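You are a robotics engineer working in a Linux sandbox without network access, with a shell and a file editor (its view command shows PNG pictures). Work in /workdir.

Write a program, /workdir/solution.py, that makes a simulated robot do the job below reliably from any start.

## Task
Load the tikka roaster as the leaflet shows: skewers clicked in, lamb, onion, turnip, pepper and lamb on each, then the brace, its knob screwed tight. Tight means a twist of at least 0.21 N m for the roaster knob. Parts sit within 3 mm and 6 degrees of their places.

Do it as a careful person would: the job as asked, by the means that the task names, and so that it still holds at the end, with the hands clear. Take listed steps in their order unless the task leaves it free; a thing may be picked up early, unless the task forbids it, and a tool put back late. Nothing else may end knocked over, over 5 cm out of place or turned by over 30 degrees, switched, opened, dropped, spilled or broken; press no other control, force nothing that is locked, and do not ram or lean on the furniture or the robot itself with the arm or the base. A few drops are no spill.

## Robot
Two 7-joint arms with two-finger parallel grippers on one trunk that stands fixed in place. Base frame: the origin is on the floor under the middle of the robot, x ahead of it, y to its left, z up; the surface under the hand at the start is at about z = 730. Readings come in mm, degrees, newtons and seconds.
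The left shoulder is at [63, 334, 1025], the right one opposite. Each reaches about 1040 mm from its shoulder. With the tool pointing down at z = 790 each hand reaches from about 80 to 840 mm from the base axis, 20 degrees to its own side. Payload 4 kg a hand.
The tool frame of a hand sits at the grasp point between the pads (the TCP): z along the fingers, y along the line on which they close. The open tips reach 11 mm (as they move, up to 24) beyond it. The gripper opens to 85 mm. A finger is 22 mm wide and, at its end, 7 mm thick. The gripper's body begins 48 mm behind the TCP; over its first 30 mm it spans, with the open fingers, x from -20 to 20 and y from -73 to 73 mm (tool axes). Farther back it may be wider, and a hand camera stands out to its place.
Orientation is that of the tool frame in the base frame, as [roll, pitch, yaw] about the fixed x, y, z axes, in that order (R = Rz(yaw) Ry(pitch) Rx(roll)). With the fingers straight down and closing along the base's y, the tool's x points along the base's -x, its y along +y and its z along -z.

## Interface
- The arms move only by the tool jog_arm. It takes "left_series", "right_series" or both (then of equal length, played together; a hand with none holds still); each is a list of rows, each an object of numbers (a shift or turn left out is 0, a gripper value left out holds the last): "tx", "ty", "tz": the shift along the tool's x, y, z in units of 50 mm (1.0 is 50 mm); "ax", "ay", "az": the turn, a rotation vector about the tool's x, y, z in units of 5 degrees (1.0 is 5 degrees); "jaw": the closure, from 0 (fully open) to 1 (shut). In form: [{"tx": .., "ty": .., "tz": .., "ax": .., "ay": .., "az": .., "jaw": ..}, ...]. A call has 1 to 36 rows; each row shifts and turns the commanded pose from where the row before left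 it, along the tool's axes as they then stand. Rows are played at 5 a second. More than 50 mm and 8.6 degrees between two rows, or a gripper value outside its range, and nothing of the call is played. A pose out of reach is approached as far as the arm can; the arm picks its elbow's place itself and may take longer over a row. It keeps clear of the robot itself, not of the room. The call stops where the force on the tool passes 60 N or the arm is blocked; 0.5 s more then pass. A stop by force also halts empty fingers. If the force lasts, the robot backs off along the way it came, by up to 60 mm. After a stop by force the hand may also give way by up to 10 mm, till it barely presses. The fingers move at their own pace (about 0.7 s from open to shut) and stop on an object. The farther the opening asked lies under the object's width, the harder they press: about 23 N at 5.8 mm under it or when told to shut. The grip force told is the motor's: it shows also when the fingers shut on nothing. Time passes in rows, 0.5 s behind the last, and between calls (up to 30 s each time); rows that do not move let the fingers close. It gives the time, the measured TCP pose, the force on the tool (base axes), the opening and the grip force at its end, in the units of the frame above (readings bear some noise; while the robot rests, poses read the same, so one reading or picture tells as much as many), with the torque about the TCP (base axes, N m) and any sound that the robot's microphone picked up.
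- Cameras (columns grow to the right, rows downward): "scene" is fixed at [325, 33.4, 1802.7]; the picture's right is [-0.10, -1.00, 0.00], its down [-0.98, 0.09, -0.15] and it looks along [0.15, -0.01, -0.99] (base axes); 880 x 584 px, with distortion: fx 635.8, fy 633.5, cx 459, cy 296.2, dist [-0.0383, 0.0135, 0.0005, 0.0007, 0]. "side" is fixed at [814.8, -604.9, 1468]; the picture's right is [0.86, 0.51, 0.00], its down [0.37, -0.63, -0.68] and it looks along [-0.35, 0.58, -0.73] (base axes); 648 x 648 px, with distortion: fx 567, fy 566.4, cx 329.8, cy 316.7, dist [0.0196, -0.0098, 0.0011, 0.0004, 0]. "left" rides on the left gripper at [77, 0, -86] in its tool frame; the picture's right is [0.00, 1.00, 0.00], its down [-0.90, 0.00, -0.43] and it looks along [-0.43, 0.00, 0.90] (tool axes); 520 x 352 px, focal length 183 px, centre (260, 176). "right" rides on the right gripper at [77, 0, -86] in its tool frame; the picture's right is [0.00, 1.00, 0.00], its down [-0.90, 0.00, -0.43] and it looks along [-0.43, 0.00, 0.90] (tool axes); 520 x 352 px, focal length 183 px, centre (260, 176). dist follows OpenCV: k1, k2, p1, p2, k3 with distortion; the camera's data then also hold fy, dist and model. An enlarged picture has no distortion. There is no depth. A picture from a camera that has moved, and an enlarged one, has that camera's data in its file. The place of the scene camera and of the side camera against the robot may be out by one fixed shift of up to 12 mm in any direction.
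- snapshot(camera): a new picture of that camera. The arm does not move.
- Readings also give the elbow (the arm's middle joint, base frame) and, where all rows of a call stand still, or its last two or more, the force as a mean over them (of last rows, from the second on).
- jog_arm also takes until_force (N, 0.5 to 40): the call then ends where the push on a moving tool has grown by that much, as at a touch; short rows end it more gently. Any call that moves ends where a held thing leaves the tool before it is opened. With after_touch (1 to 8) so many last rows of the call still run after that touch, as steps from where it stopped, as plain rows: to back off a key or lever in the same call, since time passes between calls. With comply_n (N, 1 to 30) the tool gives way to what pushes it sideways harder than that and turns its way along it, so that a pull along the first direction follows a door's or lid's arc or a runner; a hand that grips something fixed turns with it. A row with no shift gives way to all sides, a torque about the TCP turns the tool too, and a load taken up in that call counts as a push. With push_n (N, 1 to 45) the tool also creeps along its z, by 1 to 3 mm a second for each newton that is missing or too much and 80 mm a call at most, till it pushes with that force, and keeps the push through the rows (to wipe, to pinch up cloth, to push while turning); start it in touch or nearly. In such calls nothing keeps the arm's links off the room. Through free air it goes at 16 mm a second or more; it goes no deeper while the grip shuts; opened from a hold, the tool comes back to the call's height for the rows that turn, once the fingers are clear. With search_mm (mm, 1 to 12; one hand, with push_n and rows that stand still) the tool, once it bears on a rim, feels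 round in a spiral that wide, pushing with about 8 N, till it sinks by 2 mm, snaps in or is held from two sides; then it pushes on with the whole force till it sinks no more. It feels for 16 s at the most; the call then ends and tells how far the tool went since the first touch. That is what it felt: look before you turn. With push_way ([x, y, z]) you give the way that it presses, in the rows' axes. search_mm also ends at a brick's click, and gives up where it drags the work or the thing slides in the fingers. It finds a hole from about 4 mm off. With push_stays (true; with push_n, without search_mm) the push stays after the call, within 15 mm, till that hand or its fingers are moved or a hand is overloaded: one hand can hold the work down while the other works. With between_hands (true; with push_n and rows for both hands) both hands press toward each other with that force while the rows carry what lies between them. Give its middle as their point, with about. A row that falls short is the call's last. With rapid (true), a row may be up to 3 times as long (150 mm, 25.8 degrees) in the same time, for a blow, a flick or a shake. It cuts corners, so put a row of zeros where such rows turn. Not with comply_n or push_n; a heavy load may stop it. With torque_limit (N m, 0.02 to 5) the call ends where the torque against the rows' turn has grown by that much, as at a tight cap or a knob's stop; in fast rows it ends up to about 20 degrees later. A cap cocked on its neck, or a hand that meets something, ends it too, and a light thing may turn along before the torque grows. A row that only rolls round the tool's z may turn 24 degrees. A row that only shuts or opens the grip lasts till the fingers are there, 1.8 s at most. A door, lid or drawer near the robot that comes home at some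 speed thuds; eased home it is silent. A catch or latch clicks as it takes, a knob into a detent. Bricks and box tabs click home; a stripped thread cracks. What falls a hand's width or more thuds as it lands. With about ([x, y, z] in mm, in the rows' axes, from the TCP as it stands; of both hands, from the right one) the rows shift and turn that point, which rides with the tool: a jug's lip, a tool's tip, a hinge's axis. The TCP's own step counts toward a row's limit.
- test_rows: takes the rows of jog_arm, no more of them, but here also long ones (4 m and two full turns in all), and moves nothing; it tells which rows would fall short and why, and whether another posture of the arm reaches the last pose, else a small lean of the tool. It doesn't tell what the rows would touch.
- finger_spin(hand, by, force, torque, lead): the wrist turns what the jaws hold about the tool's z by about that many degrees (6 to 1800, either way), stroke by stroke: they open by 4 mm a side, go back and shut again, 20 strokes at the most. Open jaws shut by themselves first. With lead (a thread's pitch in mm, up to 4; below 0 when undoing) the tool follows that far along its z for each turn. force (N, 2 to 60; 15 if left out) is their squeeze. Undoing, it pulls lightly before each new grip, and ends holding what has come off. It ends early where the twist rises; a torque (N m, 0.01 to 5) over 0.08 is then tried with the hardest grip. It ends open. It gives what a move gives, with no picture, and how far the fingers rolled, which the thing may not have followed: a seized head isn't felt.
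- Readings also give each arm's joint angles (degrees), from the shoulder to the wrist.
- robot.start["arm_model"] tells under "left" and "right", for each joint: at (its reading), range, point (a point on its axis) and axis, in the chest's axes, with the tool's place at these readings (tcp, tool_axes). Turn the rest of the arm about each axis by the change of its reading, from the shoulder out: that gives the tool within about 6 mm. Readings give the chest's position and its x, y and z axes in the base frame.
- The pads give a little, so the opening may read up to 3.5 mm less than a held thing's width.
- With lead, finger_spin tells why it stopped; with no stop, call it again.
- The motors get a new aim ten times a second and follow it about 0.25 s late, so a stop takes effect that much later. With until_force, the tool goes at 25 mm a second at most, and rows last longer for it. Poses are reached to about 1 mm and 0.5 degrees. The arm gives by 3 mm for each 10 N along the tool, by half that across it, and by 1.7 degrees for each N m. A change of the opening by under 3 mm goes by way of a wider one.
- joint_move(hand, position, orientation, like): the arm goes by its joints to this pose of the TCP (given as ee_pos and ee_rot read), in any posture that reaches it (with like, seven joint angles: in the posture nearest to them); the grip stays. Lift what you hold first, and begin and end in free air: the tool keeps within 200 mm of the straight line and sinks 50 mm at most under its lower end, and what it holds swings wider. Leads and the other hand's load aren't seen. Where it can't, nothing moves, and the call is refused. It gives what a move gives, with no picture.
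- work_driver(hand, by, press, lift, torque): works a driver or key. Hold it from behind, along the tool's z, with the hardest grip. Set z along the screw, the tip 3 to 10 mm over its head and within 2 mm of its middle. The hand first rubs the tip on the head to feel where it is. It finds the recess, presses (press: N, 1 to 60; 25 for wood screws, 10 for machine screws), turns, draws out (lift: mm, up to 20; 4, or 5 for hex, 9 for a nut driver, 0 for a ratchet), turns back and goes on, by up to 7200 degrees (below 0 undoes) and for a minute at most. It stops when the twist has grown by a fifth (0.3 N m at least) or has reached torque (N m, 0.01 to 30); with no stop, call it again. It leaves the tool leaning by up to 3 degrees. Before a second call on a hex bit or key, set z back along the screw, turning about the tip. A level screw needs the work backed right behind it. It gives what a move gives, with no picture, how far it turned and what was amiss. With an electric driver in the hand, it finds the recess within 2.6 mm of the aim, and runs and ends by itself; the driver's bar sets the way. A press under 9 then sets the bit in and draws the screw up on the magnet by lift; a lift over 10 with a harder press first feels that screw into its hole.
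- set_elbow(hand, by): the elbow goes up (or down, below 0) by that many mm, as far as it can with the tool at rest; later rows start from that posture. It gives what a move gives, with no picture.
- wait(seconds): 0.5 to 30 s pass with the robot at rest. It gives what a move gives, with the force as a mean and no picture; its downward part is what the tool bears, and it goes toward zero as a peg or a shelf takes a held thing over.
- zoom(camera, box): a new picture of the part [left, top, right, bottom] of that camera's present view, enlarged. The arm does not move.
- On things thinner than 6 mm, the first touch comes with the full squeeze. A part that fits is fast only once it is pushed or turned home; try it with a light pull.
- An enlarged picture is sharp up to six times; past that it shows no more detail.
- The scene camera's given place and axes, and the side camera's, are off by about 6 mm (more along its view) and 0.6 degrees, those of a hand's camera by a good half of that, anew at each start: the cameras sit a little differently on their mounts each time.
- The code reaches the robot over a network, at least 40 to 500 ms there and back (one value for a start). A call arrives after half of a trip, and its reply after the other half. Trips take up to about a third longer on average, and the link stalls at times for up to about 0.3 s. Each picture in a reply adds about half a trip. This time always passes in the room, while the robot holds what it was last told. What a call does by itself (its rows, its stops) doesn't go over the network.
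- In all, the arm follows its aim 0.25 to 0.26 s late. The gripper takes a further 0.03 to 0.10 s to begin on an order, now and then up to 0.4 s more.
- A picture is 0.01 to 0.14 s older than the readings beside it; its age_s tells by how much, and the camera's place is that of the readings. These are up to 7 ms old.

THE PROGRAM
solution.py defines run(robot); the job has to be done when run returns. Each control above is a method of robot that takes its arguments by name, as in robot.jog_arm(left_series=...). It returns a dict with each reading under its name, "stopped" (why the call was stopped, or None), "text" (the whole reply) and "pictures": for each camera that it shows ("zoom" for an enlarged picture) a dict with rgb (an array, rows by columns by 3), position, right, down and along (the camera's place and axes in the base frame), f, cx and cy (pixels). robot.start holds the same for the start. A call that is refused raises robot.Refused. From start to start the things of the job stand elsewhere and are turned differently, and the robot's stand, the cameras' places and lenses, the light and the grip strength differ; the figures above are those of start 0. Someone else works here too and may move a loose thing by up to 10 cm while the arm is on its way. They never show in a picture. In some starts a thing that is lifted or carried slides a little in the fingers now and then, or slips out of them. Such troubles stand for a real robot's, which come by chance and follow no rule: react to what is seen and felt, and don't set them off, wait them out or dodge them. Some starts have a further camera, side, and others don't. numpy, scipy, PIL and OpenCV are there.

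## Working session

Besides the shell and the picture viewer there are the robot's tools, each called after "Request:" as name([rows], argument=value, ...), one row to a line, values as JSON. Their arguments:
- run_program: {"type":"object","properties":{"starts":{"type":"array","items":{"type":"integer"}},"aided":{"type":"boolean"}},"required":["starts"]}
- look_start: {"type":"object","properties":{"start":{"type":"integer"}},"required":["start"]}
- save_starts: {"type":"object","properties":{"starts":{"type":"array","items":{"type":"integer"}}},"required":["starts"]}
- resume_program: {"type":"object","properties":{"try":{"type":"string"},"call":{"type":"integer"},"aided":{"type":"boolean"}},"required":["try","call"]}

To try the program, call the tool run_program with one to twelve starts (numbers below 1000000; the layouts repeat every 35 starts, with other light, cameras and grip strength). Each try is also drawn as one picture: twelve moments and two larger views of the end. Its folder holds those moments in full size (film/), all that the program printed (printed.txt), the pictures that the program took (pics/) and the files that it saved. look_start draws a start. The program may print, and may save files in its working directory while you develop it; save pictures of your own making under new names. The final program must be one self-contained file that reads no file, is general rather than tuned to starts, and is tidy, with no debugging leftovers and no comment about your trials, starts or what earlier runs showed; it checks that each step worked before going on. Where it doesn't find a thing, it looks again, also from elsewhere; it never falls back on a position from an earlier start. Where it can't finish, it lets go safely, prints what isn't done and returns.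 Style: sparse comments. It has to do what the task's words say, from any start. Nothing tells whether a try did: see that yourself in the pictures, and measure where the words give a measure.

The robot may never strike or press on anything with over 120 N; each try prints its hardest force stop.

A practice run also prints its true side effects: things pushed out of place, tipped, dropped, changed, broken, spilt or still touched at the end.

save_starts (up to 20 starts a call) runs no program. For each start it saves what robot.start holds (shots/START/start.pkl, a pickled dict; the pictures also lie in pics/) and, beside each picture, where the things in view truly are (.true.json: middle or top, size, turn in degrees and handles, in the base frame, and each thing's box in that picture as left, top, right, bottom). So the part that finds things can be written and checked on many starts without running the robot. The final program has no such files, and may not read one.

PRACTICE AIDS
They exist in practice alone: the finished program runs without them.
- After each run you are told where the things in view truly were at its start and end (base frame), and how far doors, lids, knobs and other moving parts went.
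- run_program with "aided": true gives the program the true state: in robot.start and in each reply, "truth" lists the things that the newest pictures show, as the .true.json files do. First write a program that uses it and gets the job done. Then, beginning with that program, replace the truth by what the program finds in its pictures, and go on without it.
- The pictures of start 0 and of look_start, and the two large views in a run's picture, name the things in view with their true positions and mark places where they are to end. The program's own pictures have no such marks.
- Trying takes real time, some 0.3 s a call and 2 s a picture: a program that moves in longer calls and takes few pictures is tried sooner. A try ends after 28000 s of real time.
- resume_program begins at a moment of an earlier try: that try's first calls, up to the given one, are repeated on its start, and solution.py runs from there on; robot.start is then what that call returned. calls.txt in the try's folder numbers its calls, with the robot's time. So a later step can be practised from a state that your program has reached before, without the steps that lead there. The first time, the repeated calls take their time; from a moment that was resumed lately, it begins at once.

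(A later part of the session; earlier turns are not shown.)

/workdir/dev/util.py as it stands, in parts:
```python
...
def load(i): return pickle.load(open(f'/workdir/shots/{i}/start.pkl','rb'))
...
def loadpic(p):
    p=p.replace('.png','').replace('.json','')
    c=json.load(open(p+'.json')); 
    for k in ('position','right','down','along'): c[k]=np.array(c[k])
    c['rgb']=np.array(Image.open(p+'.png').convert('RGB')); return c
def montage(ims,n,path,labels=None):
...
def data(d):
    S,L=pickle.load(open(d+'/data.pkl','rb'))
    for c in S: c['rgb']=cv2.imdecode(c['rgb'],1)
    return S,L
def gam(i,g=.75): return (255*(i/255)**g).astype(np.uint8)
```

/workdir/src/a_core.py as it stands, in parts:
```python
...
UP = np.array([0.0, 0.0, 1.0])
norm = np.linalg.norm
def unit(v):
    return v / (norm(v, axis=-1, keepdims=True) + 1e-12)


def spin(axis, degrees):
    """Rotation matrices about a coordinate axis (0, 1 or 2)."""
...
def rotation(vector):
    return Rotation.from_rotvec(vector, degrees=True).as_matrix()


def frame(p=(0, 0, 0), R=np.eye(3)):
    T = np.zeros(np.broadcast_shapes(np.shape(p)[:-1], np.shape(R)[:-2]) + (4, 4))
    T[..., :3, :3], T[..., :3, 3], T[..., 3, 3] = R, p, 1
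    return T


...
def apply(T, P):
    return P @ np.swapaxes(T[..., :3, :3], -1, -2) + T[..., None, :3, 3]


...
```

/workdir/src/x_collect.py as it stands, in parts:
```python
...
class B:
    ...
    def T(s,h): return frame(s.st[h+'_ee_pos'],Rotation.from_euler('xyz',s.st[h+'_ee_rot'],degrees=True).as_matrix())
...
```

```bash
cd /workdir/src; cat > b_shot.py <<'E'


MOUNT = frame([76.8, 0, -86.5], spin(2, 90) @ spin(0, -25.5))
FOCAL, PICTURE = 183.2, np.array([520, 352])
CORNERS = np.array([[x, y, z] for x in (-1, 1) for y in (-1, 1) for z in (-1, 1)])


def fingertip(opening):
    """How far the fingertips reach beyond the TCP."""
    return np.interp(opening, [0, 18, 35, 56, 70, 85], [23.5, 23.5, 23, 19.5, 16, 11])


def hand_boxes(opening):
    """The hand as boxes in the tool frame: (box, low or high corner, xyz)."""
    y, tip = opening / 2, fingertip(opening)
    finger = [[(-11, y, tip - 14), (11, y + 8, tip)], [(-11, y, tip - 38), (11, y + 14, tip - 14)],
              [(-14, y - 6, tip - 52), (14, y + 30, tip - 38)], [(-20, y - 14, tip - 68), (20, y + 38, tip - 52)],
              [(-20, 0, -95), (20, 73, min(-48, tip - 68))]]
    body = [[(-38, -45, -400), (38, 45, -85)], [(-56, -20, -120), (-20, 20, -78)], [(62, -16, -122), (100, 16, -78)],
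            [(20, -10, -135), (70, 10, -104)], [(0, -50, -166), (78, 50, -136)]]
    return np.sort(np.concatenate([finger, np.array(finger) * [1, -1, 1], body]), axis=1)


def box_corners(boxes):
    return np.where(CORNERS > 0, boxes[:, 1:], boxes[:, :1])


def grid(centre, reach, step):
    """Level points round a centre: (x, y, xyz)."""
    x, y = (np.arange(-r, r + step / 2, step) for r in np.broadcast_to(reach, 2))
    return centre + np.stack(np.broadcast_arrays(x[:, None], y, 0), -1)


def sample(image, uv):
    at = np.nan_to_num(uv, nan=-9).reshape(-1, 2).astype(np.float32) - 0.5
    n = len(at)
    at = np.resize(at, (n // 1024 + 1, 1024, 2))
    values = cv2.remap(image, at, None, cv2.INTER_LINEAR, borderValue=(np.nan,) * 4)
    return values.reshape((-1,) + image.shape[2:])[:n].reshape(uv.shape[:-1] + image.shape[2:])


class Shot:
    """A hand camera's picture as white-balanced log colours; what the hand hides is NaN."""

    def __init__(self, picture, camera, tool, opening, load=()):
        self.camera, self.tool, self.rgb = camera, tool, picture["rgb"]
        self.f, self.centre = picture["f"], np.array([picture["cx"], picture["cy"]])
        self.log = cv2.GaussianBlur(np.log(self.rgb.astype(np.float32) + 10), (0, 0), 0.8)
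        hidden = np.zeros(self.rgb.shape[:2], np.uint8)
        margin = 0.8 if camera.calibrated else 6
        for part in [*box_corners(hand_boxes(opening)[:10] + [[-margin], [margin]]), *load]:
            outline = self.project(apply(tool, np.maximum(part, [-99, -99, -75])))
            cv2.fillConvexPoly(hidden, cv2.convexHull(np.nan_to_num(outline, nan=4000).astype(np.int32)), 1)
        self.log[hidden > 0] = np.nan

    @property
    def pose(self):
        return self.tool @ self.camera.mount

    @property
    def eye(self):
        return self.pose[:3, 3]

    def project(self, P):
        pose = self.pose
        q = (P - pose[:3, 3]) @ pose[:3, :3]
        return q[..., :2] / np.where(q[..., 2:] > 1, q[..., 2:], np.nan) * self.f + self.centre

    def rays(self, uv):
        xy = (uv - self.centre) / self.f
        return unit(np.concatenate([xy, np.ones_like(xy[..., :1])], -1)) @ self.pose[:3, :3].T

    def on_level(self, uv, z):
        ray = self.rays(uv)
        return self.eye + ray * (z - self.eye[2]) / ray[..., 2:]

    def scale(self, P):
        """Pixels to the millimetre at P."""
        return self.f / ((P - self.eye) @ self.pose[:3, 2])

    def colours(self, P):
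        return sample(self.log, self.project(P))

    def across(self, P, tangents):
        """Where outline points appear, and the picture's direction across the outline there."""
        uv = self.project(P)
        along = unit(self.project(P + 0.1 * tangents) - uv)
        return uv, np.stack([-along[..., 1], along[..., 0]], -1)

    def step(self, uv, normal, polarity, width=0.8):
        """Edge strength: the rise in brightness (polarity 1 or -1) or any change of colour (0)."""
        change = sample(self.log, uv + width * normal) - sample(self.log, uv - width * normal)
        return np.where(polarity == 0, norm(change, axis=-1) / 1.7, polarity * change.mean(-1))


class Camera:
    def __init__(self):
        self.mount, self.calibrated = MOUNT, False


def outline(points, tangents, polarity=0):
    """Rows of point, tangent and edge polarity."""
    points, tangents = np.broadcast_arrays(points, tangents)
    return np.concatenate([points, tangents, np.full(points.shape[:-1] + (1,), polarity)], -1).reshape(-1, 7)


def circle(centre, radius, count, polarity=0, R=np.eye(3)):
    turns = R @ spin(2, np.arange(count) * 360 / count)
    return outline(centre + radius * turns[..., 0], turns[..., 1], polarity)


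def flanks(a, b, radii, count, eye):
    """The two edges that a rod or a cone from a to b shows to the eye."""
    s = np.linspace(0, 1, count)[:, None]
    side = unit(np.cross(b - a, a - eye))
    ends = [(a + k * radii[0] * side, b + k * radii[-1] * side) for k in (1, -1)]
    return np.vstack([outline(p + s * (q - p), unit(q - p)) for p, q in ends])


def edge_score(shots, model, poses, slack=1.0):
    """How well an outline, set at each of the poses, lies on edges of the pictures."""
    total = count = 0
    for shot in shots:
        P, tangents = apply(poses, model[:, :3]), model[:, 3:6] @ np.swapaxes(poses[..., :3, :3], -1, -2)
        uv, normal = shot.across(P, tangents)
        strength = shot.step(uv, normal, model[:, 6], np.maximum(slack * shot.scale(P), 0.8)[..., None])
        total = total + np.nansum(np.tanh(strength / 0.15), -1)
        count = count + np.isfinite(strength).sum(-1)
    return total / np.maximum(count, 0.5 * len(model))


def find_edges(shot, model, reach):
    """For each outline point the strongest edge within reach (mm) across it; NaN where there is none."""
    uv, normal = shot.across(model[:, :3], model[:, 3:6])
    scale = shot.scale(model[:, :3])[:, None]
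    offsets = np.linspace(-1, 1, 25) * np.maximum(reach * scale, 1.5)
    strength = shot.step(uv[:, None] + offsets[..., None] * normal[:, None], normal[:, None], model[:, 6:])
    seen = np.isfinite(strength).all(1)
    strength, i = np.nan_to_num(strength), np.arange(len(uv))
    peak = strength.argmax(1)
    j = np.clip(peak, 1, 23)
    before, top, after = strength[i, j - 1], strength[i, j], strength[i, j + 1]
    offset = offsets[i, j] + (offsets[:, 1] - offsets[:, 0]) * (before - after) / (2 * (before - 2 * top + after) - 1e-6)
    offset[~seen | (peak != j) | (top < 0.03)] = np.nan
    return uv + offset[:, None] * normal, normal / scale, seen


def fit_outline(shots, model, x, spread, reaches):
    """Moves the parameters x of model(x, shot) onto the pictures' edges; spread is how far each may be off.
    Returns them with the share of the visible outline that lies on an edge."""
    start = x = np.array(x, float)
    spread = np.array(spread, float)
    for reach in reaches:
        edges = [find_edges(shot, model(x, shot), reach) for shot in shots]

        def misses(x):
            found = []
            for shot, (uv, normal, _) in zip(shots, edges):
                points = model(x, shot)[:, :3]
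                found.append(((shot.project(points) - uv) * normal).sum(1))
            return np.concatenate(found)

        miss = misses(x)
        slopes = np.stack([(misses(x + step) - miss) / 1e-3 for step in np.diag(spread) * 1e-3], 1)
        usable = np.isfinite(slopes).all(1)
        miss, slopes, change = miss[usable], slopes[usable], np.zeros(len(x))
        for width in reach * np.array([1, 0.7, 0.5, 0.35, 0.25, 0.25]):
            weights = 1 / (1 + ((miss + slopes @ change) / width) ** 2) ** 2 / (0.3 + width) ** 2
            change = -np.linalg.solve(slopes.T * weights @ slopes + np.eye(len(x)),
                                      slopes.T * weights @ miss + (x - start) / spread)
        x = x + change * spread
    seen = sum(e[2].sum() for e in edges)
    return x, np.sum(np.abs(misses(x)) < reaches[-1] / 2) / max(seen, 0.25 * len(usable))
E
cat > ../dev/off.py <<'E'
import sys,os,glob,pickle,json,time,warnings
sys.path.insert(0,'/workdir/dev')
from util import montage,gam,data
import numpy as np
np.set_printoptions(suppress=True,precision=2,linewidth=170)
for f in sorted(glob.glob('/workdir/src/[a-w]_*.py')): exec(compile(open(f).read(),f,'exec'))
warnings.simplefilter('ignore')
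RUNS=sorted(glob.glob('/workdir/runs/01[34]_*'))
def shots(d,cal=True):
    S,L=data(d); cams={h:Camera() for h in ('left','right')}; out=[]
    if cal and os.path.exists(d+'/mount.pkl'):
        for h,m in pickle.load(open(d+'/mount.pkl','rb')).items(): cams[h].mount=m; cams[h].calibrated=True
    for c in S:
        if c['hand']=='scene': continue
        s=Shot(c,cams[c['hand']],c['T'],c['w']); s.tag=c['tag']; s.hand=c['hand']; s.thing=c.get('thing'); s.truth=c['truth']; out.append(s)
    return out,cams,[c['truth'] for c in S if c['hand']=='scene']
def draw(s,P=None,k=1,col=(255,0,0),im=None,mask=False):
    if im is None:
        im=gam(s.rgb).copy()
        if mask: im[np.isnan(s.log[...,0])]+=np.uint8([0,40,0])
        im=cv2.resize(im,None,fx=k,fy=k,interpolation=cv2.INTER_AREA if k<1 else cv2.INTER_CUBIC)
    if P is not None:
        for u in s.project(np.asarray(P)[...,:3].reshape(-1,3)):
            if np.isfinite(u).all() and abs(u).max()<5000: cv2.circle(im,tuple(np.int32((u*k-.5)*16)),12,col,-1,cv2.LINE_AA,4)
    return im
E
cd ../dev; cat > t_cal.py <<'E'
from off import *
def roaster_pose(x): return frame(x[:3],spin(2,x[3]))
def placed(T,m): return np.c_[apply(T,m[:,:3]),m[:,3:6]@T[:3,:3].T,m[:,6]]
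def model(T,eye,g):
    e=(eye-T[:3,3])@T[:3,:3]
    L=[circle(22*UP,96,72,1),circle((22+g[0])*UP,92+g[1],48,1)]
    for k in range(3):
        c=spin(2,120*k)@[56+g[2],0,19.2+g[3]]; L+=[circle(c,4.4+g[4],12,1),circle(c,8.7+g[5],16,-1)]
    L+=[circle((170+g[6])*UP,3+g[7],16),circle((152+g[8])*UP,7+g[9],20),flanks(100*UP,148*UP,[7+g[10]],12,e),flanks(156*UP,167*UP,[4+g[11]],4,e)]
    return placed(T,np.vstack(L))
ims=[]
for d in RUNS:
    S,cams,tr=shots(d,False); M={}
    for h in cams:
        W=[s for s in S if s.hand==h and s.tag=='cal']; t=[t for t in W[-1].truth if 'base' in t['name']][0]
        cam=cams[h]; t0=time.time()
        def m(x,s,n=None):
            cam.mount=MOUNT@frame(x[4:7],rotation(x[7:10])); return model(roaster_pose(x),s.eye,x[10:])[:n]
        x=np.r_[t['centre'][:2],730,t['yaw']+270,np.zeros(18)]
        x,q=fit_outline(W,lambda x,s:m(x,s,72),x,[10,10,1,1,4,4,4,.4,.4,.4]+[1e-3]*12,[12,6,2])
        x,q=fit_outline(W,m,x,[5,5,5,3,5,5,5,1,1,1]+[1e-3]*12,[3,2,1])
        x,q=fit_outline(W,m,x,[5,5,5,3,5,5,5,1,1,1]+[1]*12,[1,.6,.6])
        m(x,W[0]); M[h]=cam.mount
        print(d[-3:],h[0],x[:4]-np.r_[t['centre'][:2],730,t['yaw']+270],x[4:10],x[10:].round(1),'%.2f %.1f'%(q,time.time()-t0))
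    pickle.dump(M,open(d+'/mount.pkl','wb'))
E
export OMP_NUM_THREADS=1 OPENBLAS_NUM_THREADS=1; python3 t_cal.py
```

```text
t35 l [-0.27  0.2  -0.67  0.07] [-1.24 -2.19 -2.36  0.15  0.06 -0.01] [ 0.2 -0.1  0.2  0.1 -0.3  0.1  0.3 -0.2  0.   0.1  0.4  0.1] 0.73 0.9
t35 r [-0.02  0.18 -1.18 -0.44] [-0.19 -3.16  1.6   0.22  0.04  0.68] [ 0.2 -0.1  0.1  0.3 -0.1  0.  -0.4  0.7  0.7 -0.   0.  -0.1] 0.73 0.6
t40 l [ 0.18  0.22 -0.18  0.06] [-0.46  2.45  3.12  0.14  0.28 -0.37] [ 0.2 -0.1  0.2 -0.1 -0.1  0.1  0.2 -0.1 -0.1  0.1  0.3  0.1] 0.78 0.9
t40 r [ 0.17  0.19 -0.28 -0.22] [ 0.62  1.13  0.98  0.18 -0.13  0.13] [ 0.1 -0.1  0.2  0.  -0.2  0.   0.2  0.1 -0.1  0.1  0.1  0. ] 0.78 0.9
t44 l [ 2.28 -0.2  -2.48  0.23] [ 1.52  2.68 -5.88  0.12  0.5   1.01] [-0.   0.1 -0.3 -0.1 -0.1  0.  -0.1  0.4 -0.2 -0.1  0.5 -0.2] 0.26 0.9
t44 r [ 0.8  -0.58 -0.43 -0.18] [-0.3  -1.1  -3.33  0.16 -0.28  0.41] [ 0.5 -0.1  0.4 -0.1 -0.7  0.3 -0.1  0.8 -0.   0.3  0.2  0.2] 0.70 0.6
t57 l [ 0.08  0.24 -0.98  0.1 ] [-1.52 -1.59  2.7   0.18 -0.2  -0.4 ] [ 0.2 -0.   0.3 -0.  -0.2  0.1  0.5 -0.1  0.1  0.1  0.5  0.1] 0.68 0.7
t57 r [-0.25  0.17 -0.32  0.37] [ 2.53 -1.93 -3.94 -0.07 -0.12 -0.58] [ 0.3 -0.   0.3  0.2 -0.5  0.3 -0.2  0.7 -0.1  0.3  0.4  0.1] 0.68 0.8
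109 l [ 0.25  0.56 -0.    0.28] [ 1.28 -2.94  7.75 -0.07 -0.08 -0.23] [ 0.1 -0.   0.1  0.2  0.   0.   0.3 -0.1 -0.1  0.   0.2  0. ] 0.84 0.9
109 r [0.33 0.61 0.48 0.6 ] [-2.67 -1.78 -1.51 -0.16 -0.05 -0.47] [ 0.2  0.   0.3  0.1 -0.4  0.2 -0.3  0.8  0.3  0.2  0.2  0. ] 0.75 0.8
125 l [-0.11 -0.05 -0.15 -0.14] [ 0.14 -0.52 -6.37  0.03  0.22  0.1 ] [ 0.2 -0.1  0.1  0.2 -0.2  0.1  0.3 -0.1 -0.2  0.1  0.4  0.1] 0.82 0.9
125 r [ 0.37 -0.17 -1.03 -0.53] [-0.55 -2.08  6.49  0.04 -0.08  0.75] [ 0.3 -0.   0.3  0.1 -0.3  0.1 -0.6  0.8  0.2  0.2  0.2  0.1] 0.77 0.9
t36 l [-0.3   0.23  0.46 -0.8 ] [ 0.9  -2.74 -2.09  0.   -0.28  0.44] [ 0.2 -0.1  0.2  0.2 -0.1  0.1  0.1 -0.1 -0.2  0.1  0.5  0.1] 0.80 0.7
t36 r [-0.1  -0.04 -0.26 -0.16] [ 1.31  0.31  1.44 -0.61 -0.   -0.11] [ 0.3 -0.   0.3  0.  -0.3  0.1 -0.4  0.7  0.1  0.2  0.2 -0. ] 0.79 0.7
t46 l [ 0.11 -0.39 -0.8  -0.2 ] [-4.09 -1.28 -2.72 -0.12 -0.   -0.16] [ 0.3 -0.1  0.3 -0.2 -0.3  0.2  0.9 -0.2  0.2  0.3  0.6  0.2] 0.72 0.9
t46 r [ 0.06 -0.14 -1.22 -0.59] [ 2.86 -0.34  2.63  0.27  0.11  0.5 ] [ 0.4 -0.1  0.3 -0.2 -0.4  0.1  0.3  0.1 -0.4  0.2  0.2  0.1] 0.72 0.6
t49 l [ 0.28 -0.22 -1.    0.03] [ 2.    2.2  -1.33 -0.01 -0.14  0.04] [ 0.2 -0.   0.2  0.1 -0.5  0.2  0.6 -0.1  0.2  0.2  0.6  0.3] 0.68 0.9
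t49 r [0.17 0.1  0.47 0.02] [-0.64 -3.22 -2.64 -0.41 -0.17 -0.08] [ 0.4 -0.2  0.3  0.3 -0.7  0.3  0.2  0.8  0.2  0.3  0.2  0.3] 0.61 0.9
t66 l [ 0.28  0.38 -0.25  0.25] [-1.38  4.19 -8.67 -0.17  0.2  -0.13] [ 0.3 -0.1  0.2  0.  -0.2  0.1  0.3 -0.1 -0.2  0.2  0.4  0.1] 0.78 0.8
t66 r [ 0.48  0.4  -0.89  0.54] [-4.33 -0.9   2.27  0.09  0.41 -0.13] [ 0.2 -0.   0.3  0.3 -0.4  0.3 -0.1  0.7  0.2  0.2  0.2  0.1] 0.75 0.8
t67 l [-0.54  0.4  -1.86 -1.9 ] [ 0.18 -1.68  1.75  0.29 -0.49  1.53] [ 0.1 -0.   0.1 -0.  -0.1  0.1 -0.1 -0.1 -0.   0.1  0.6  0.2] 0.79 0.4
t67 r [-0.36  0.54 -1.54 -0.46] [-1.74  3.18  5.26  0.21 -0.1   0.33] [-0.   0.   0.1  0.2 -0.1  0.1  0.3  0.  -0.2  0.   0.1  0. ] 0.83 0.4
t69 l [-0.01  0.23  0.19  0.28] [-0.64 -1.95  2.29 -0.02  0.46 -0.33] [-0.  -0.   0.2  0.1  0.   0.   0.1 -0.1 -0.1  0.1  0.3  0.1] 0.80 0.8
t69 r [ 0.    0.3   0.29 -0.14] [-2.2  -4.6  -3.73 -0.18 -0.07  0.31] [ 0.2 -0.1  0.3 -0.  -0.3  0.1 -0.2  0.7  0.3  0.2  0.2  0.1] 0.81 0.9
t72 l [ 0.16 -0.09 -1.34  0.16] [-0.85  2.29 -2.6  -0.19 -0.04 -0.39] [ 0.3 -0.1  0.2  0.  -0.4  0.2  0.4 -0.2  0.2  0.3  0.7  0. ] 0.66 0.7
t72 r [ 0.1  -0.27  0.52  0.2 ] [ 0.75 -6.4  -1.65  0.34 -0.12 -0.34] [ 0.3 -0.1  0.2  0.1 -0.2  0.1 -0.6  0.8  0.4  0.1  0.2 -0. ] 0.78 0.6
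t76 l [ 0.4  -0.07 -0.28 -0.49] [-1.88 -1.86 -3.47 -0.17  0.04  0.51] [ 0.3 -0.   0.4  0.1 -0.3  0.2  0.5 -0.1  0.1  0.2  0.2 -0. ] 0.70 0.7
t76 r [-0.19 -0.28  0.28 -0.16] [ 3.36 -1.06 -4.51  0.01 -0.   -0.05] [ 0.2  0.   0.3  0.2 -0.4  0.2  0.4  0.2 -0.4  0.3  0.3  0.3] 0.71 0.7
t82 l [-0.17 -0.1  -0.36  0.08] [ 1.28  3.14 -0.39 -0.14  0.17 -0.35] [ 0.2 -0.   0.1  0.3 -0.1  0.1  0.1 -0.2  0.1  0.1  0.5  0.2] 0.78 0.5
t82 r [-0.26 -0.3   0.25  0.  ] [ 1.04  0.99 -5.07  0.42 -0.23 -0.13] [ 0.3 -0.   0.3  0.1 -0.4  0.2 -0.4  0.7  0.1  0.2  0.3  0.1] 0.80 0.6
t85 l [ 0.26  0.19 -0.5   0.11] [ 4.36  0.67 -2.88 -0.04  0.4  -0.3 ] [ 0.3 -0.   0.3 -0.  -0.4  0.2  0.3 -0.2 -0.1  0.3  0.6  0.2] 0.68 0.8
t85 r [-0.04  0.46 -0.37  0.38] [ 3.68  2.15 -0.24  0.36 -0.21 -0.47] [ 0.3 -0.   0.2  0.3 -0.4  0.2 -0.3  0.7  0.2  0.2  0.2  0.1] 0.77 1.0
```

```bash
cd /workdir/dev; cat > t1.py <<'E'
from off import *
exec(open('t_cal.py').read().split('ims=[]')[0])
S,cams,tr=shots('../runs/013_start44')
ims=[]
for s in S:
    if s.tag=='cal' and s.hand=='left':
        t=[t for t in s.truth if 'base' in t['name']][0]; print(t['centre'],t['yaw'],s.tool[:3,3])
        ims.append(draw(s,model(roaster_pose(np.r_[t['centre'][:2],730,t['yaw']+270]),s.eye,np.zeros(12)),k=.75))
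ims+=[draw(s,mask=True,k=.75) for s in S if s.tag in('survey','piecewide')][3:5]
montage(ims,3,'../v/a.jpg')
E
python3 t1.py
```

```text
[565.0, 87.0, 815.0] 3.0 [571.1 147.  960.7]
[565.0, 87.0, 815.0] 3.0 [522.3  45.1 959.7]
[565.0, 87.0, 815.0] 3.0 [429.8 151.5 960.2]
[565.0, 87.0, 815.0] 3.0 [483.8 125.5 960. ]
```

View /workdir/v/a.jpg

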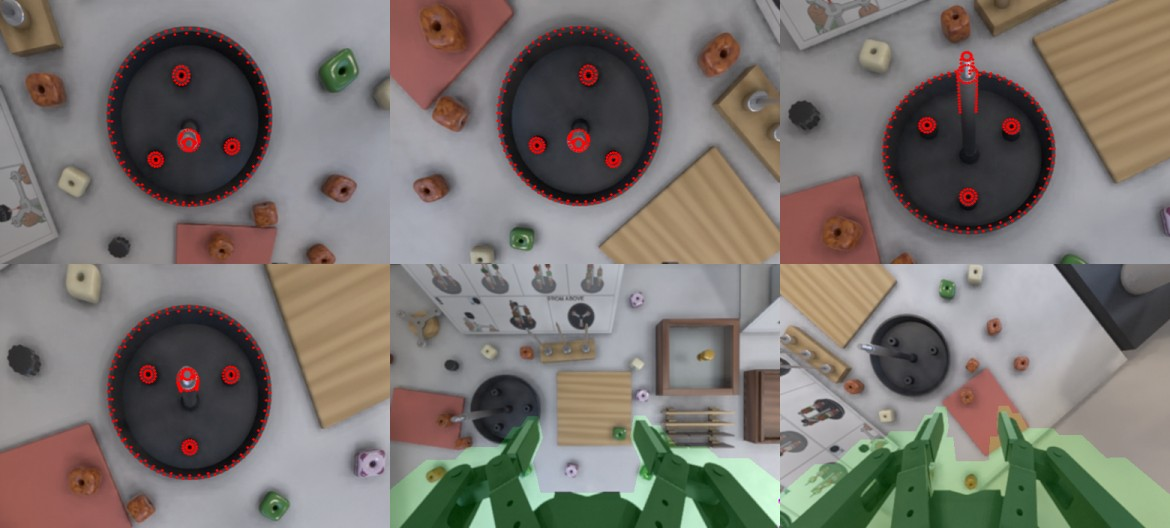

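```bash
cd /workdir/dev; cat > t1.py <<'E'
from off import *
exec(open('t_cal.py').read().split('ims=[]')[0])
S,cams,tr=shots('../runs/013_start44',False)
h='left'
W=[s for s in S if s.hand==h and s.tag=='cal']; t=[t for t in W[-1].truth if 'base' in t['name']][0]
cam=cams[h]
def m(x,s,n=None):
    cam.mount=MOUNT@frame(x[4:7],rotation(x[7:10])); return model(roaster_pose(x),s.eye,x[10:])[:n]
x=np.r_[t['centre'][:2],730,t['yaw']+270,np.zeros(18)]
for r in ([12,6],[2],[1]):
  x,q=fit_outline(W,lambda x,s:m(x,s,72),x,[10,10,1,1,4,4,4,.4,.4,.4]+[1e-3]*12,r); print(x[:10],q)
for r in ([4],[3],[2],[1],[.6]):
  x,q=fit_outline(W,m,x,[5,5,5,3,5,5,5,1,1,1]+[1e-3]*12,r); print(x[:10],q)
montage([draw(s,m(x,s),k=2)[80:620,250:790] for s in W[1:]],3,'../v/a.jpg')
E
python3 t1.py
```

```text
[567.58  87.57 728.95 273.     5.58   3.    -6.52   0.22  -0.     0.23] 0.9444444444444444
[567.49  87.49 728.57 273.     6.37   3.66  -6.39   0.32  -0.16   0.33] 0.6909722222222222
[567.37  87.43 728.32 273.     6.93   4.1   -6.06   0.38  -0.27   0.4 ] 0.46875
[565.44  86.49 729.32 272.94   3.74   1.5   -1.09   0.35   0.26   0.36] 0.6544117647058824
[565.34  86.51 729.33 273.     3.97   1.68  -0.94   0.37   0.27   0.23] 0.8060661764705882
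[565.36  86.51 729.39 272.97   3.78   1.66  -0.97   0.37   0.29   0.28] 0.8327205882352942
[565.39  86.47 729.13 272.97   3.62   1.14  -0.98   0.28   0.32   0.3 ] 0.7545955882352942
[565.4   86.48 729.03 272.87   3.38   0.88  -1.05   0.23   0.34   0.35] 0.5965073529411765
```

```bash
cd /workdir/dev; python3 - <<'E'
s=open('t_cal.py').read()
s=s.replace("x,q=fit_outline(W,m,x,[5,5,5,3,5,5,5,1,1,1]+[1e-3]*12,[3,2,1])","x,q=fit_outline(W,m,x,[5,5,1,3,5,5,5,1,1,1]+[1e-3]*12,[6,4,3,2,1])").replace("[12,6,2]","[12,6]").replace("[5,5,5,3,5,5,5,1,1,1]+[1]*12,[1,.6,.6]","[5,5,.1,3,5,5,5,1,1,1]+[.1]*12,[1,.8]").replace("    W=[s for s in S if s.hand==h and s.tag=='cal']; t=[t for t in W[-1].truth if 'base' in t['name']][0]","    W=[s for s in S if s.hand==h and s.tag=='cal']; t=[t for t in W[-1].truth if 'base' in t['name']][0]; W+=[s for s in S if s.hand==h and s.tag=='tile' and 'start76' not in d]").replace("x[10:].round(1),","")
open('t_cal.py','w').write(s)
E
export OMP_NUM_THREADS=1 OPENBLAS_NUM_THREADS=1; python3 t_cal.py | awk 'NR%3==2'
cat > t2.py <<'E'
from off import *
for d in RUNS[:8]:
    S,cams,tr=shots(d)
    for h in cams:
        G=grid(np.array([420,100,730.]),(130,330),8); o=[]
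        W=[s for s in S if s.hand==h and s.tag in('start','survey','tile','calwide','cal','piecewide')]; ref=W[1].colours(G)
        for s in W[:13]:
            c=s.colours(G); o.append(np.nanmedian((c-ref).reshape(-1,3),0))
        o=np.array(o); w=np.nanmedian(ref.reshape(-1,3),0)
        print(d[-3:],h[0],np.exp(w).round()-10,'dL',o[:,1],'dchroma',np.nanmax(abs(o[:,[0,2]]-o[:,1:2])).round(2))
E
python3 t2.py
```

```text
t35 r [-0.08  0.25 -0.31 -0.08] [ 0.05 -2.36  1.14  0.37  0.05  0.34] 0.78 1.4
t44 l [ 0.37 -0.53 -0.81 -0.08] [ 3.78  1.13 -0.82  0.29  0.26  0.35] 0.65 2.1
t57 r [-0.21  0.19 -0.9   0.02] [ 1.42 -2.22 -3.16 -0.13 -0.01 -0.13] 0.59 1.8
125 l [-0.05 -0.04 -0.24 -0.21] [ 0.19 -0.61 -6.05  0.04  0.17  0.18] 0.80 1.6
t36 r [-0.    0.03 -0.34 -0.57] [ 0.41  0.8   2.09 -0.51  0.08  0.31] 0.72 1.6
t49 l [ 0.34 -0.21 -0.98 -0.05] [ 2.17  2.5  -0.96  0.06 -0.22  0.15] 0.62 1.4
t66 r [ 0.56  0.39 -0.81  0.21] [-5.33 -0.24  2.65  0.21  0.53  0.24] 0.67 1.9
t69 l [0.04 0.22 0.08 0.14] [-0.61 -2.11  2.56 -0.03  0.38 -0.16] 0.81 1.7
t72 r [ 0.08 -0.25  0.32 -0.09] [ 0.11 -5.91 -1.08  0.42 -0.05 -0.04] 0.73 2.0
t82 l [-0.17 -0.13 -0.33 -0.11] [ 1.69  3.02 -0.09 -0.14  0.03 -0.21] 0.75 1.7
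t85 r [ 0.09  0.43 -0.53  0.11] [ 2.88  2.51  0.31  0.42 -0.14 -0.02] 0.69 1.5
t35 l [159. 151. 154.] dL [-0.06  0.   -0.24 -0.16  0.04 -0.17 -0.14 -0.1  -0.17 -0.1  -0.18 -0.08 -0.27] dchroma 0.04
t35 r [132. 123. 126.] dL [-0.02  0.    0.03 -0.06 -0.01 -0.1  -0.08 -0.04  0.02 -0.02 -0.08 -0.05 -0.05] dchroma 0.04
t40 l [181. 177. 179.] dL [-0.02  0.   -0.15 -0.19 -0.06 -0.16 -0.24  0.02 -0.22 -0.12 -0.19 -0.05 -0.16] dchroma 0.02
t40 r [153. 146. 149.] dL [-0.02  0.   -0.02 -0.07  0.04 -0.09 -0.01  0.01 -0.02  0.01 -0.01  0.01  0.02] dchroma 0.02
t44 l [142. 138. 142.] dL [ 0.    0.   -0.06 -0.03  0.08 -0.06 -0.01  0.09 -0.13  0.13 -0.04  0.07 -0.12] dchroma 0.04
t44 r [138. 136. 144.] dL [-0.03  0.   -0.15 -0.13 -0.04 -0.13 -0.12 -0.06 -0.1  -0.14 -0.1  -0.07 -0.08] dchroma 0.03
t57 l [189. 169. 159.] dL [-0.1   0.   -0.2  -0.31 -0.03 -0.17 -0.26 -0.07 -0.25 -0.08 -0.19 -0.14 -0.14] dchroma 0.03
t57 r [145. 128. 121.] dL [-0.01  0.    0.01  0.03 -0.   -0.03  0.02  0.06 -0.07 -0.07 -0.01  0.04 -0.04] dchroma 0.02
109 l [153. 140. 142.] dL [ 0.04  0.   -0.09 -0.07  0.02 -0.14 -0.04  0.05 -0.15 -0.05 -0.07 -0.06 -0.14] dchroma 0.03
109 r [115. 114. 122.] dL [ 0.09  0.    0.01 -0.04  0.15  0.   -0.01 -0.01  0.04  0.1   0.03  0.02  0.05] dchroma 0.04
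125 l [196. 197. 208.] dL [-0.08  0.   -0.18 -0.25 -0.08 -0.16 -0.25 -0.05 -0.26 -0.09 -0.23 -0.13 -0.25] dchroma 0.02
125 r [176. 164. 170.] dL [-0.02  0.   -0.03  0.02  0.06 -0.11 -0.09 -0.08 -0.08 -0.05  0.04 -0.05 -0.08] dchroma 0.02
t36 l [161. 158. 166.] dL [ 0.1   0.   -0.19 -0.11  0.1  -0.06 -0.13  0.06 -0.18 -0.13 -0.24  0.   -0.13] dchroma 0.03
t36 r [130. 121. 126.] dL [ 0.01  0.   -0.07 -0.07 -0.02 -0.04  0.01  0.01 -0.13 -0.03 -0.04  0.08 -0.09] dchroma 0.03
t46 l [139. 134. 142.] dL [-0.03  0.   -0.09 -0.11 -0.05  0.   -0.09  0.02 -0.08  0.02 -0.08  0.03 -0.13] dchroma 0.03
t46 r [157. 158. 170.] dL [-0.04  0.   -0.2  -0.11 -0.09 -0.1  -0.14 -0.09 -0.07 -0.14 -0.1  -0.11 -0.18] dchroma 0.01
```

```bash
cd /workdir/dev; cat > t2.py <<'E'
from off import *
im=np.full((800,1100,3),255,np.uint8)
def put(a,b,col,r=1):
    for x,y in zip(a,b):
        if np.isfinite(x): cv2.circle(im,(int(400+x*550),int(600-y*550)),r,col,-1)
for v in np.arange(-1,1.6,.1):
    c=(150,)*3 if abs(v)<.01 else (225,)*3
    cv2.line(im,(int(400+v*550),0),(int(400+v*550),800),c); cv2.line(im,(0,int(600-v*550)),(1100,int(600-v*550)),c)
    cv2.putText(im,'%.1f'%v,(int(400+v*550)-10,790),0,.4,(0,0,0)); cv2.putText(im,'%.1f'%v,(2,int(600-v*550)),0,.4,(0,0,0))
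COL=dict(lamb=(230,110,0),onion=(200,0,200),turnip=(170,170,0),pepper=(0,160,0))
rng=np.random.default_rng(0)
for d in RUNS:
    S,cams,tr=shots(d); Wh={}
    for h in cams:
        G=grid(np.array([380,100,730.]),(110,330),8); Wh[h]=np.nanmedian(np.vstack([s.colours(G).reshape(-1,3) for s in S if s.hand==h and s.tag=='survey']),0)
    sh=[t for t in tr[0] if 'base' in t['name']][0]['centre'][1]; sh=0 if sh<110 else sh-80
    for s in S:
        f=lambda c:((c-Wh[s.hand])[...,0]-(c-Wh[s.hand])[...,1],(c-Wh[s.hand])[...,1]-(c-Wh[s.hand])[...,2])
        if s.tag in('survey','piecewide'):
            for c,r,col in (((555,320+sh,739),45,(255,0,0)),((570,-155+sh,739),70,(120,70,20)),((400,100,730),(100,300),(0,0,0))):
                P=grid(np.array(c,float),r,4).reshape(-1,3); P=P[[min(norm(p[:2]-t['centre'][:2]) for t in tr[0])>(45 if col!=(0,0,0) else 60) for p in P]] if 0 else P[rng.integers(len(P),size=30)]
                P=P[[min(norm(p[:2]-t['centre'][:2])-(90 if 'base' in t['name'] else 0) for t in tr[0])>50 for p in P]][:5]
                if len(P): put(*f(s.colours(P)),col)
            put(*f(s.colours(np.array([[x,560+sh,830.] for x in (400,550,700)]))),(0,200,255))
        if s.tag.startswith('piece '):
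            t=s.thing; u=s.project(np.array(t['centre'])); a=rng.random(8)*7; r=rng.uniform(8,13,8)*s.scale(np.array(t['centre']))
            put(*f(sample(s.log,u+np.c_[np.cos(a),np.sin(a)]*r[:,None])),COL[t['name'].split()[1]])
from PIL import Image; Image.fromarray(im).save('../v/a.png')
E
python3 t2.py
```

```text
(no output)
```

View /workdir/v/a.png

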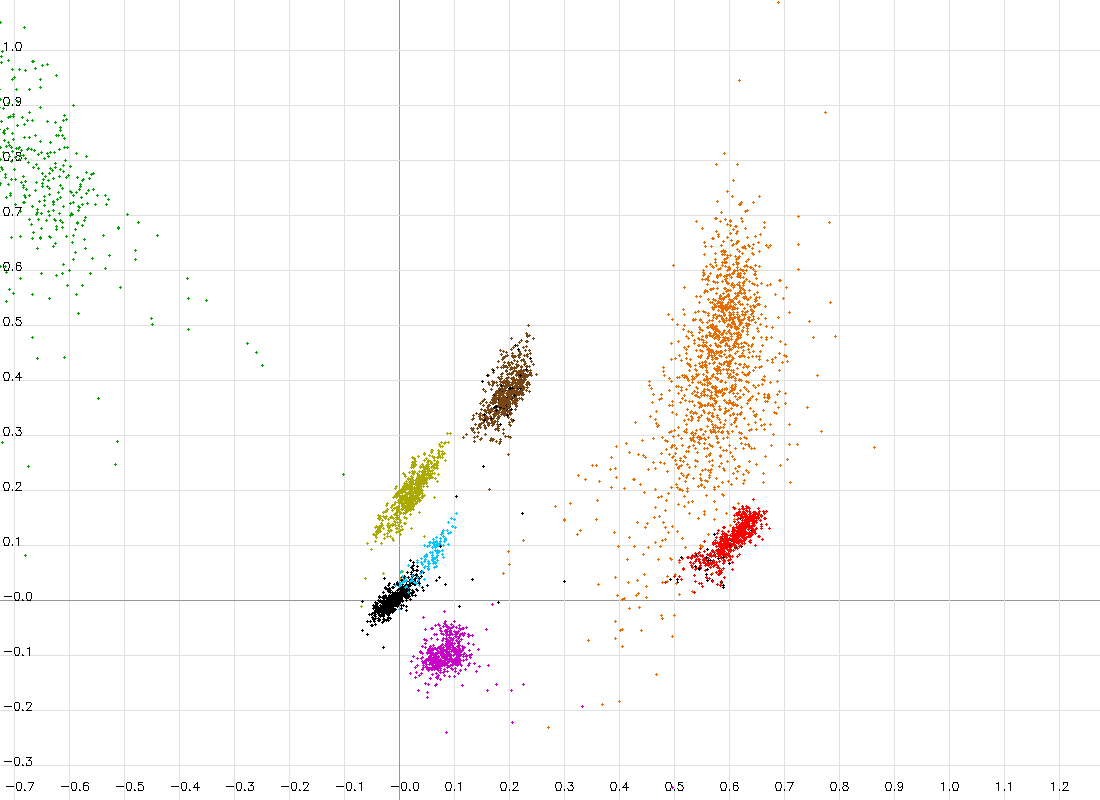

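```bash
cd /workdir/dev; cat > t2.py <<'E'
from off import *
ims=[]
for d in RUNS:
    S,cams,tr=shots(d); W=[s for s in S if s.tag=='survey']
    G=grid(np.array([800,110,730.]),(170,520),2)[::-1,::-1]
    a=W[1].colours(G); b=W[3].colours(G); a=np.where((G[...,1:2]>60),a,b)
    im=gam(np.nan_to_num(np.exp(a)-10).clip(0,255)).copy()
    for y in range(-400,601,100): im[-6:,(630-y)//2]=(255,255,0)
    for x in (700,800,900): im[(970-x)//2,:6]=(255,255,0)
    ims.append(im)
montage(ims[:15],3,'../v/a.jpg',[d[-8:] for d in RUNS])
E
python3 t2.py
```

```text
(no output)
```

View /workdir/v/a.jpg

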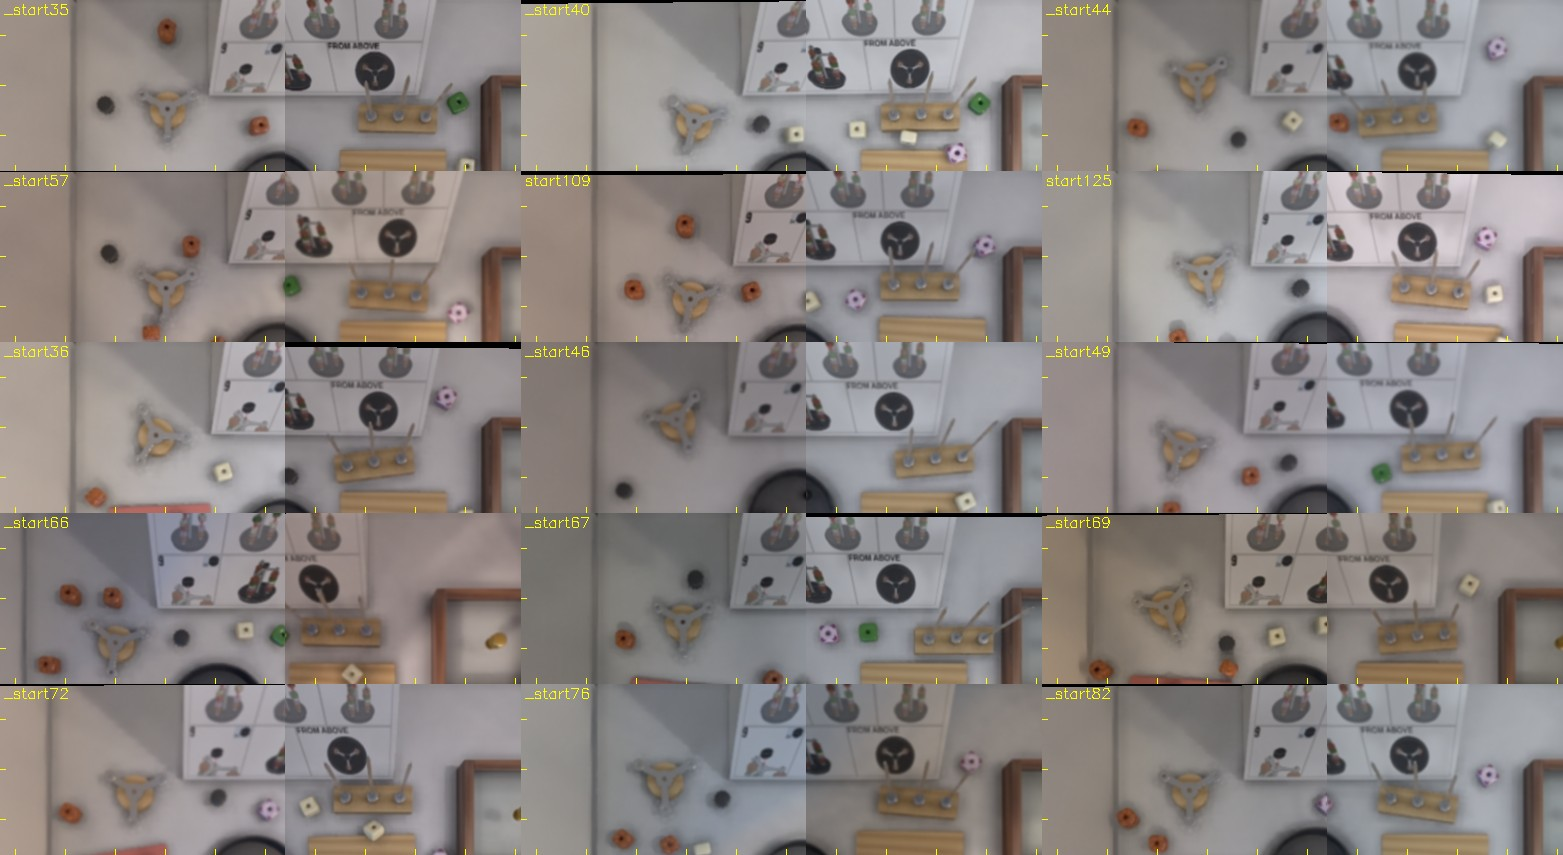

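```bash
cd /workdir/dev; cat > t2.py <<'E'
from off import *
from util import loadpic
def line(a,b,n,pol=0): a,b=np.array(a,float),np.array(b,float); return outline(a+np.linspace(0,1,n)[:,None]*(b-a),unit(b-a),pol)
def placed(T,m): return np.c_[apply(T,m[:,:3]),m[:,3:6]@T[:3,:3].T,m[:,6]]
def lm(x,s):
    w=x[4]/2; return placed(frame([x[0],x[1],730+x[5]],spin(2,x[2])@spin(1,x[3])),np.vstack([line([0,-w,0],[0,w,0],40),line([0,w,0],[0,w,x[6]],40),line([0,-w,0],[0,-w,x[6]],40),line([0,-w,x[6]],[0,w,x[6]],40)]))
L=pickle.load(open('../runs/012_start3/log.pkl','rb')); r=[l[2] for l in L if l[0]=='wait'][-1]
T=frame(r['right_ee_pos'],Rotation.from_euler('xyz',r['right_ee_rot'],degrees=True).as_matrix())
cam=Camera(); cam.mount=MOUNT@frame([-1.5,-1.96,1.91],rotation([0.32,0.22,0.18])); cam.calibrated=True
s=Shot(loadpic('../runs/012_start3/pics/028_right'),cam,T,r['right_grip_width'])
uv=np.array([[167,372],[545,368],[9,30],[601,33]])*520/880
f=lambda x:(s.project(apply(frame([x[0],x[1],730],spin(2,x[2])@spin(1,x[3])),np.array([[0,x[4]/2,0],[0,-x[4]/2,0],[0,x[4]/2,x[5]],[0,-x[4]/2,x[5]]])))-uv).ravel()
o=least_squares(f,[780,0,0,30,420,300]); print(o.x,o.fun)
x,q=fit_outline([s],lm,np.r_[o.x[:5],0,o.x[5]],[5,5,2,3,5,.1,10],[5,3,2]); print(x,q)
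for d in (RUNS[0],RUNS[4],RUNS[6]):
    S,cams,tr=shots(d); W=[s for s in S if s.tag in('survey','tile','start','calwide')]
    print(*fit_outline(W,lm,np.r_[780,0,0,x[3:]],[5,5,2,3,5,2,10],[8,5,3,2]))
E
python3 t2.py
```

```text
[780.47  -5.03   0.73  30.45 430.51 305.28] [-0.19  0.   -0.48  0.    0.12  0.55  0.31 -0.57]
[779.55  -4.76   0.54  30.03 427.18  -0.   305.09] 0.9662162162162162
[777.7    5.18   0.01  29.74 419.75   5.38 305.09] 0.8704545454545455
[779.42  -1.54   0.22  30.22 420.7    6.11 305.09] 0.8443181818181819
[782.05  -0.47  -0.67  30.12 420.66   5.97 305.09] 0.8159090909090909
```

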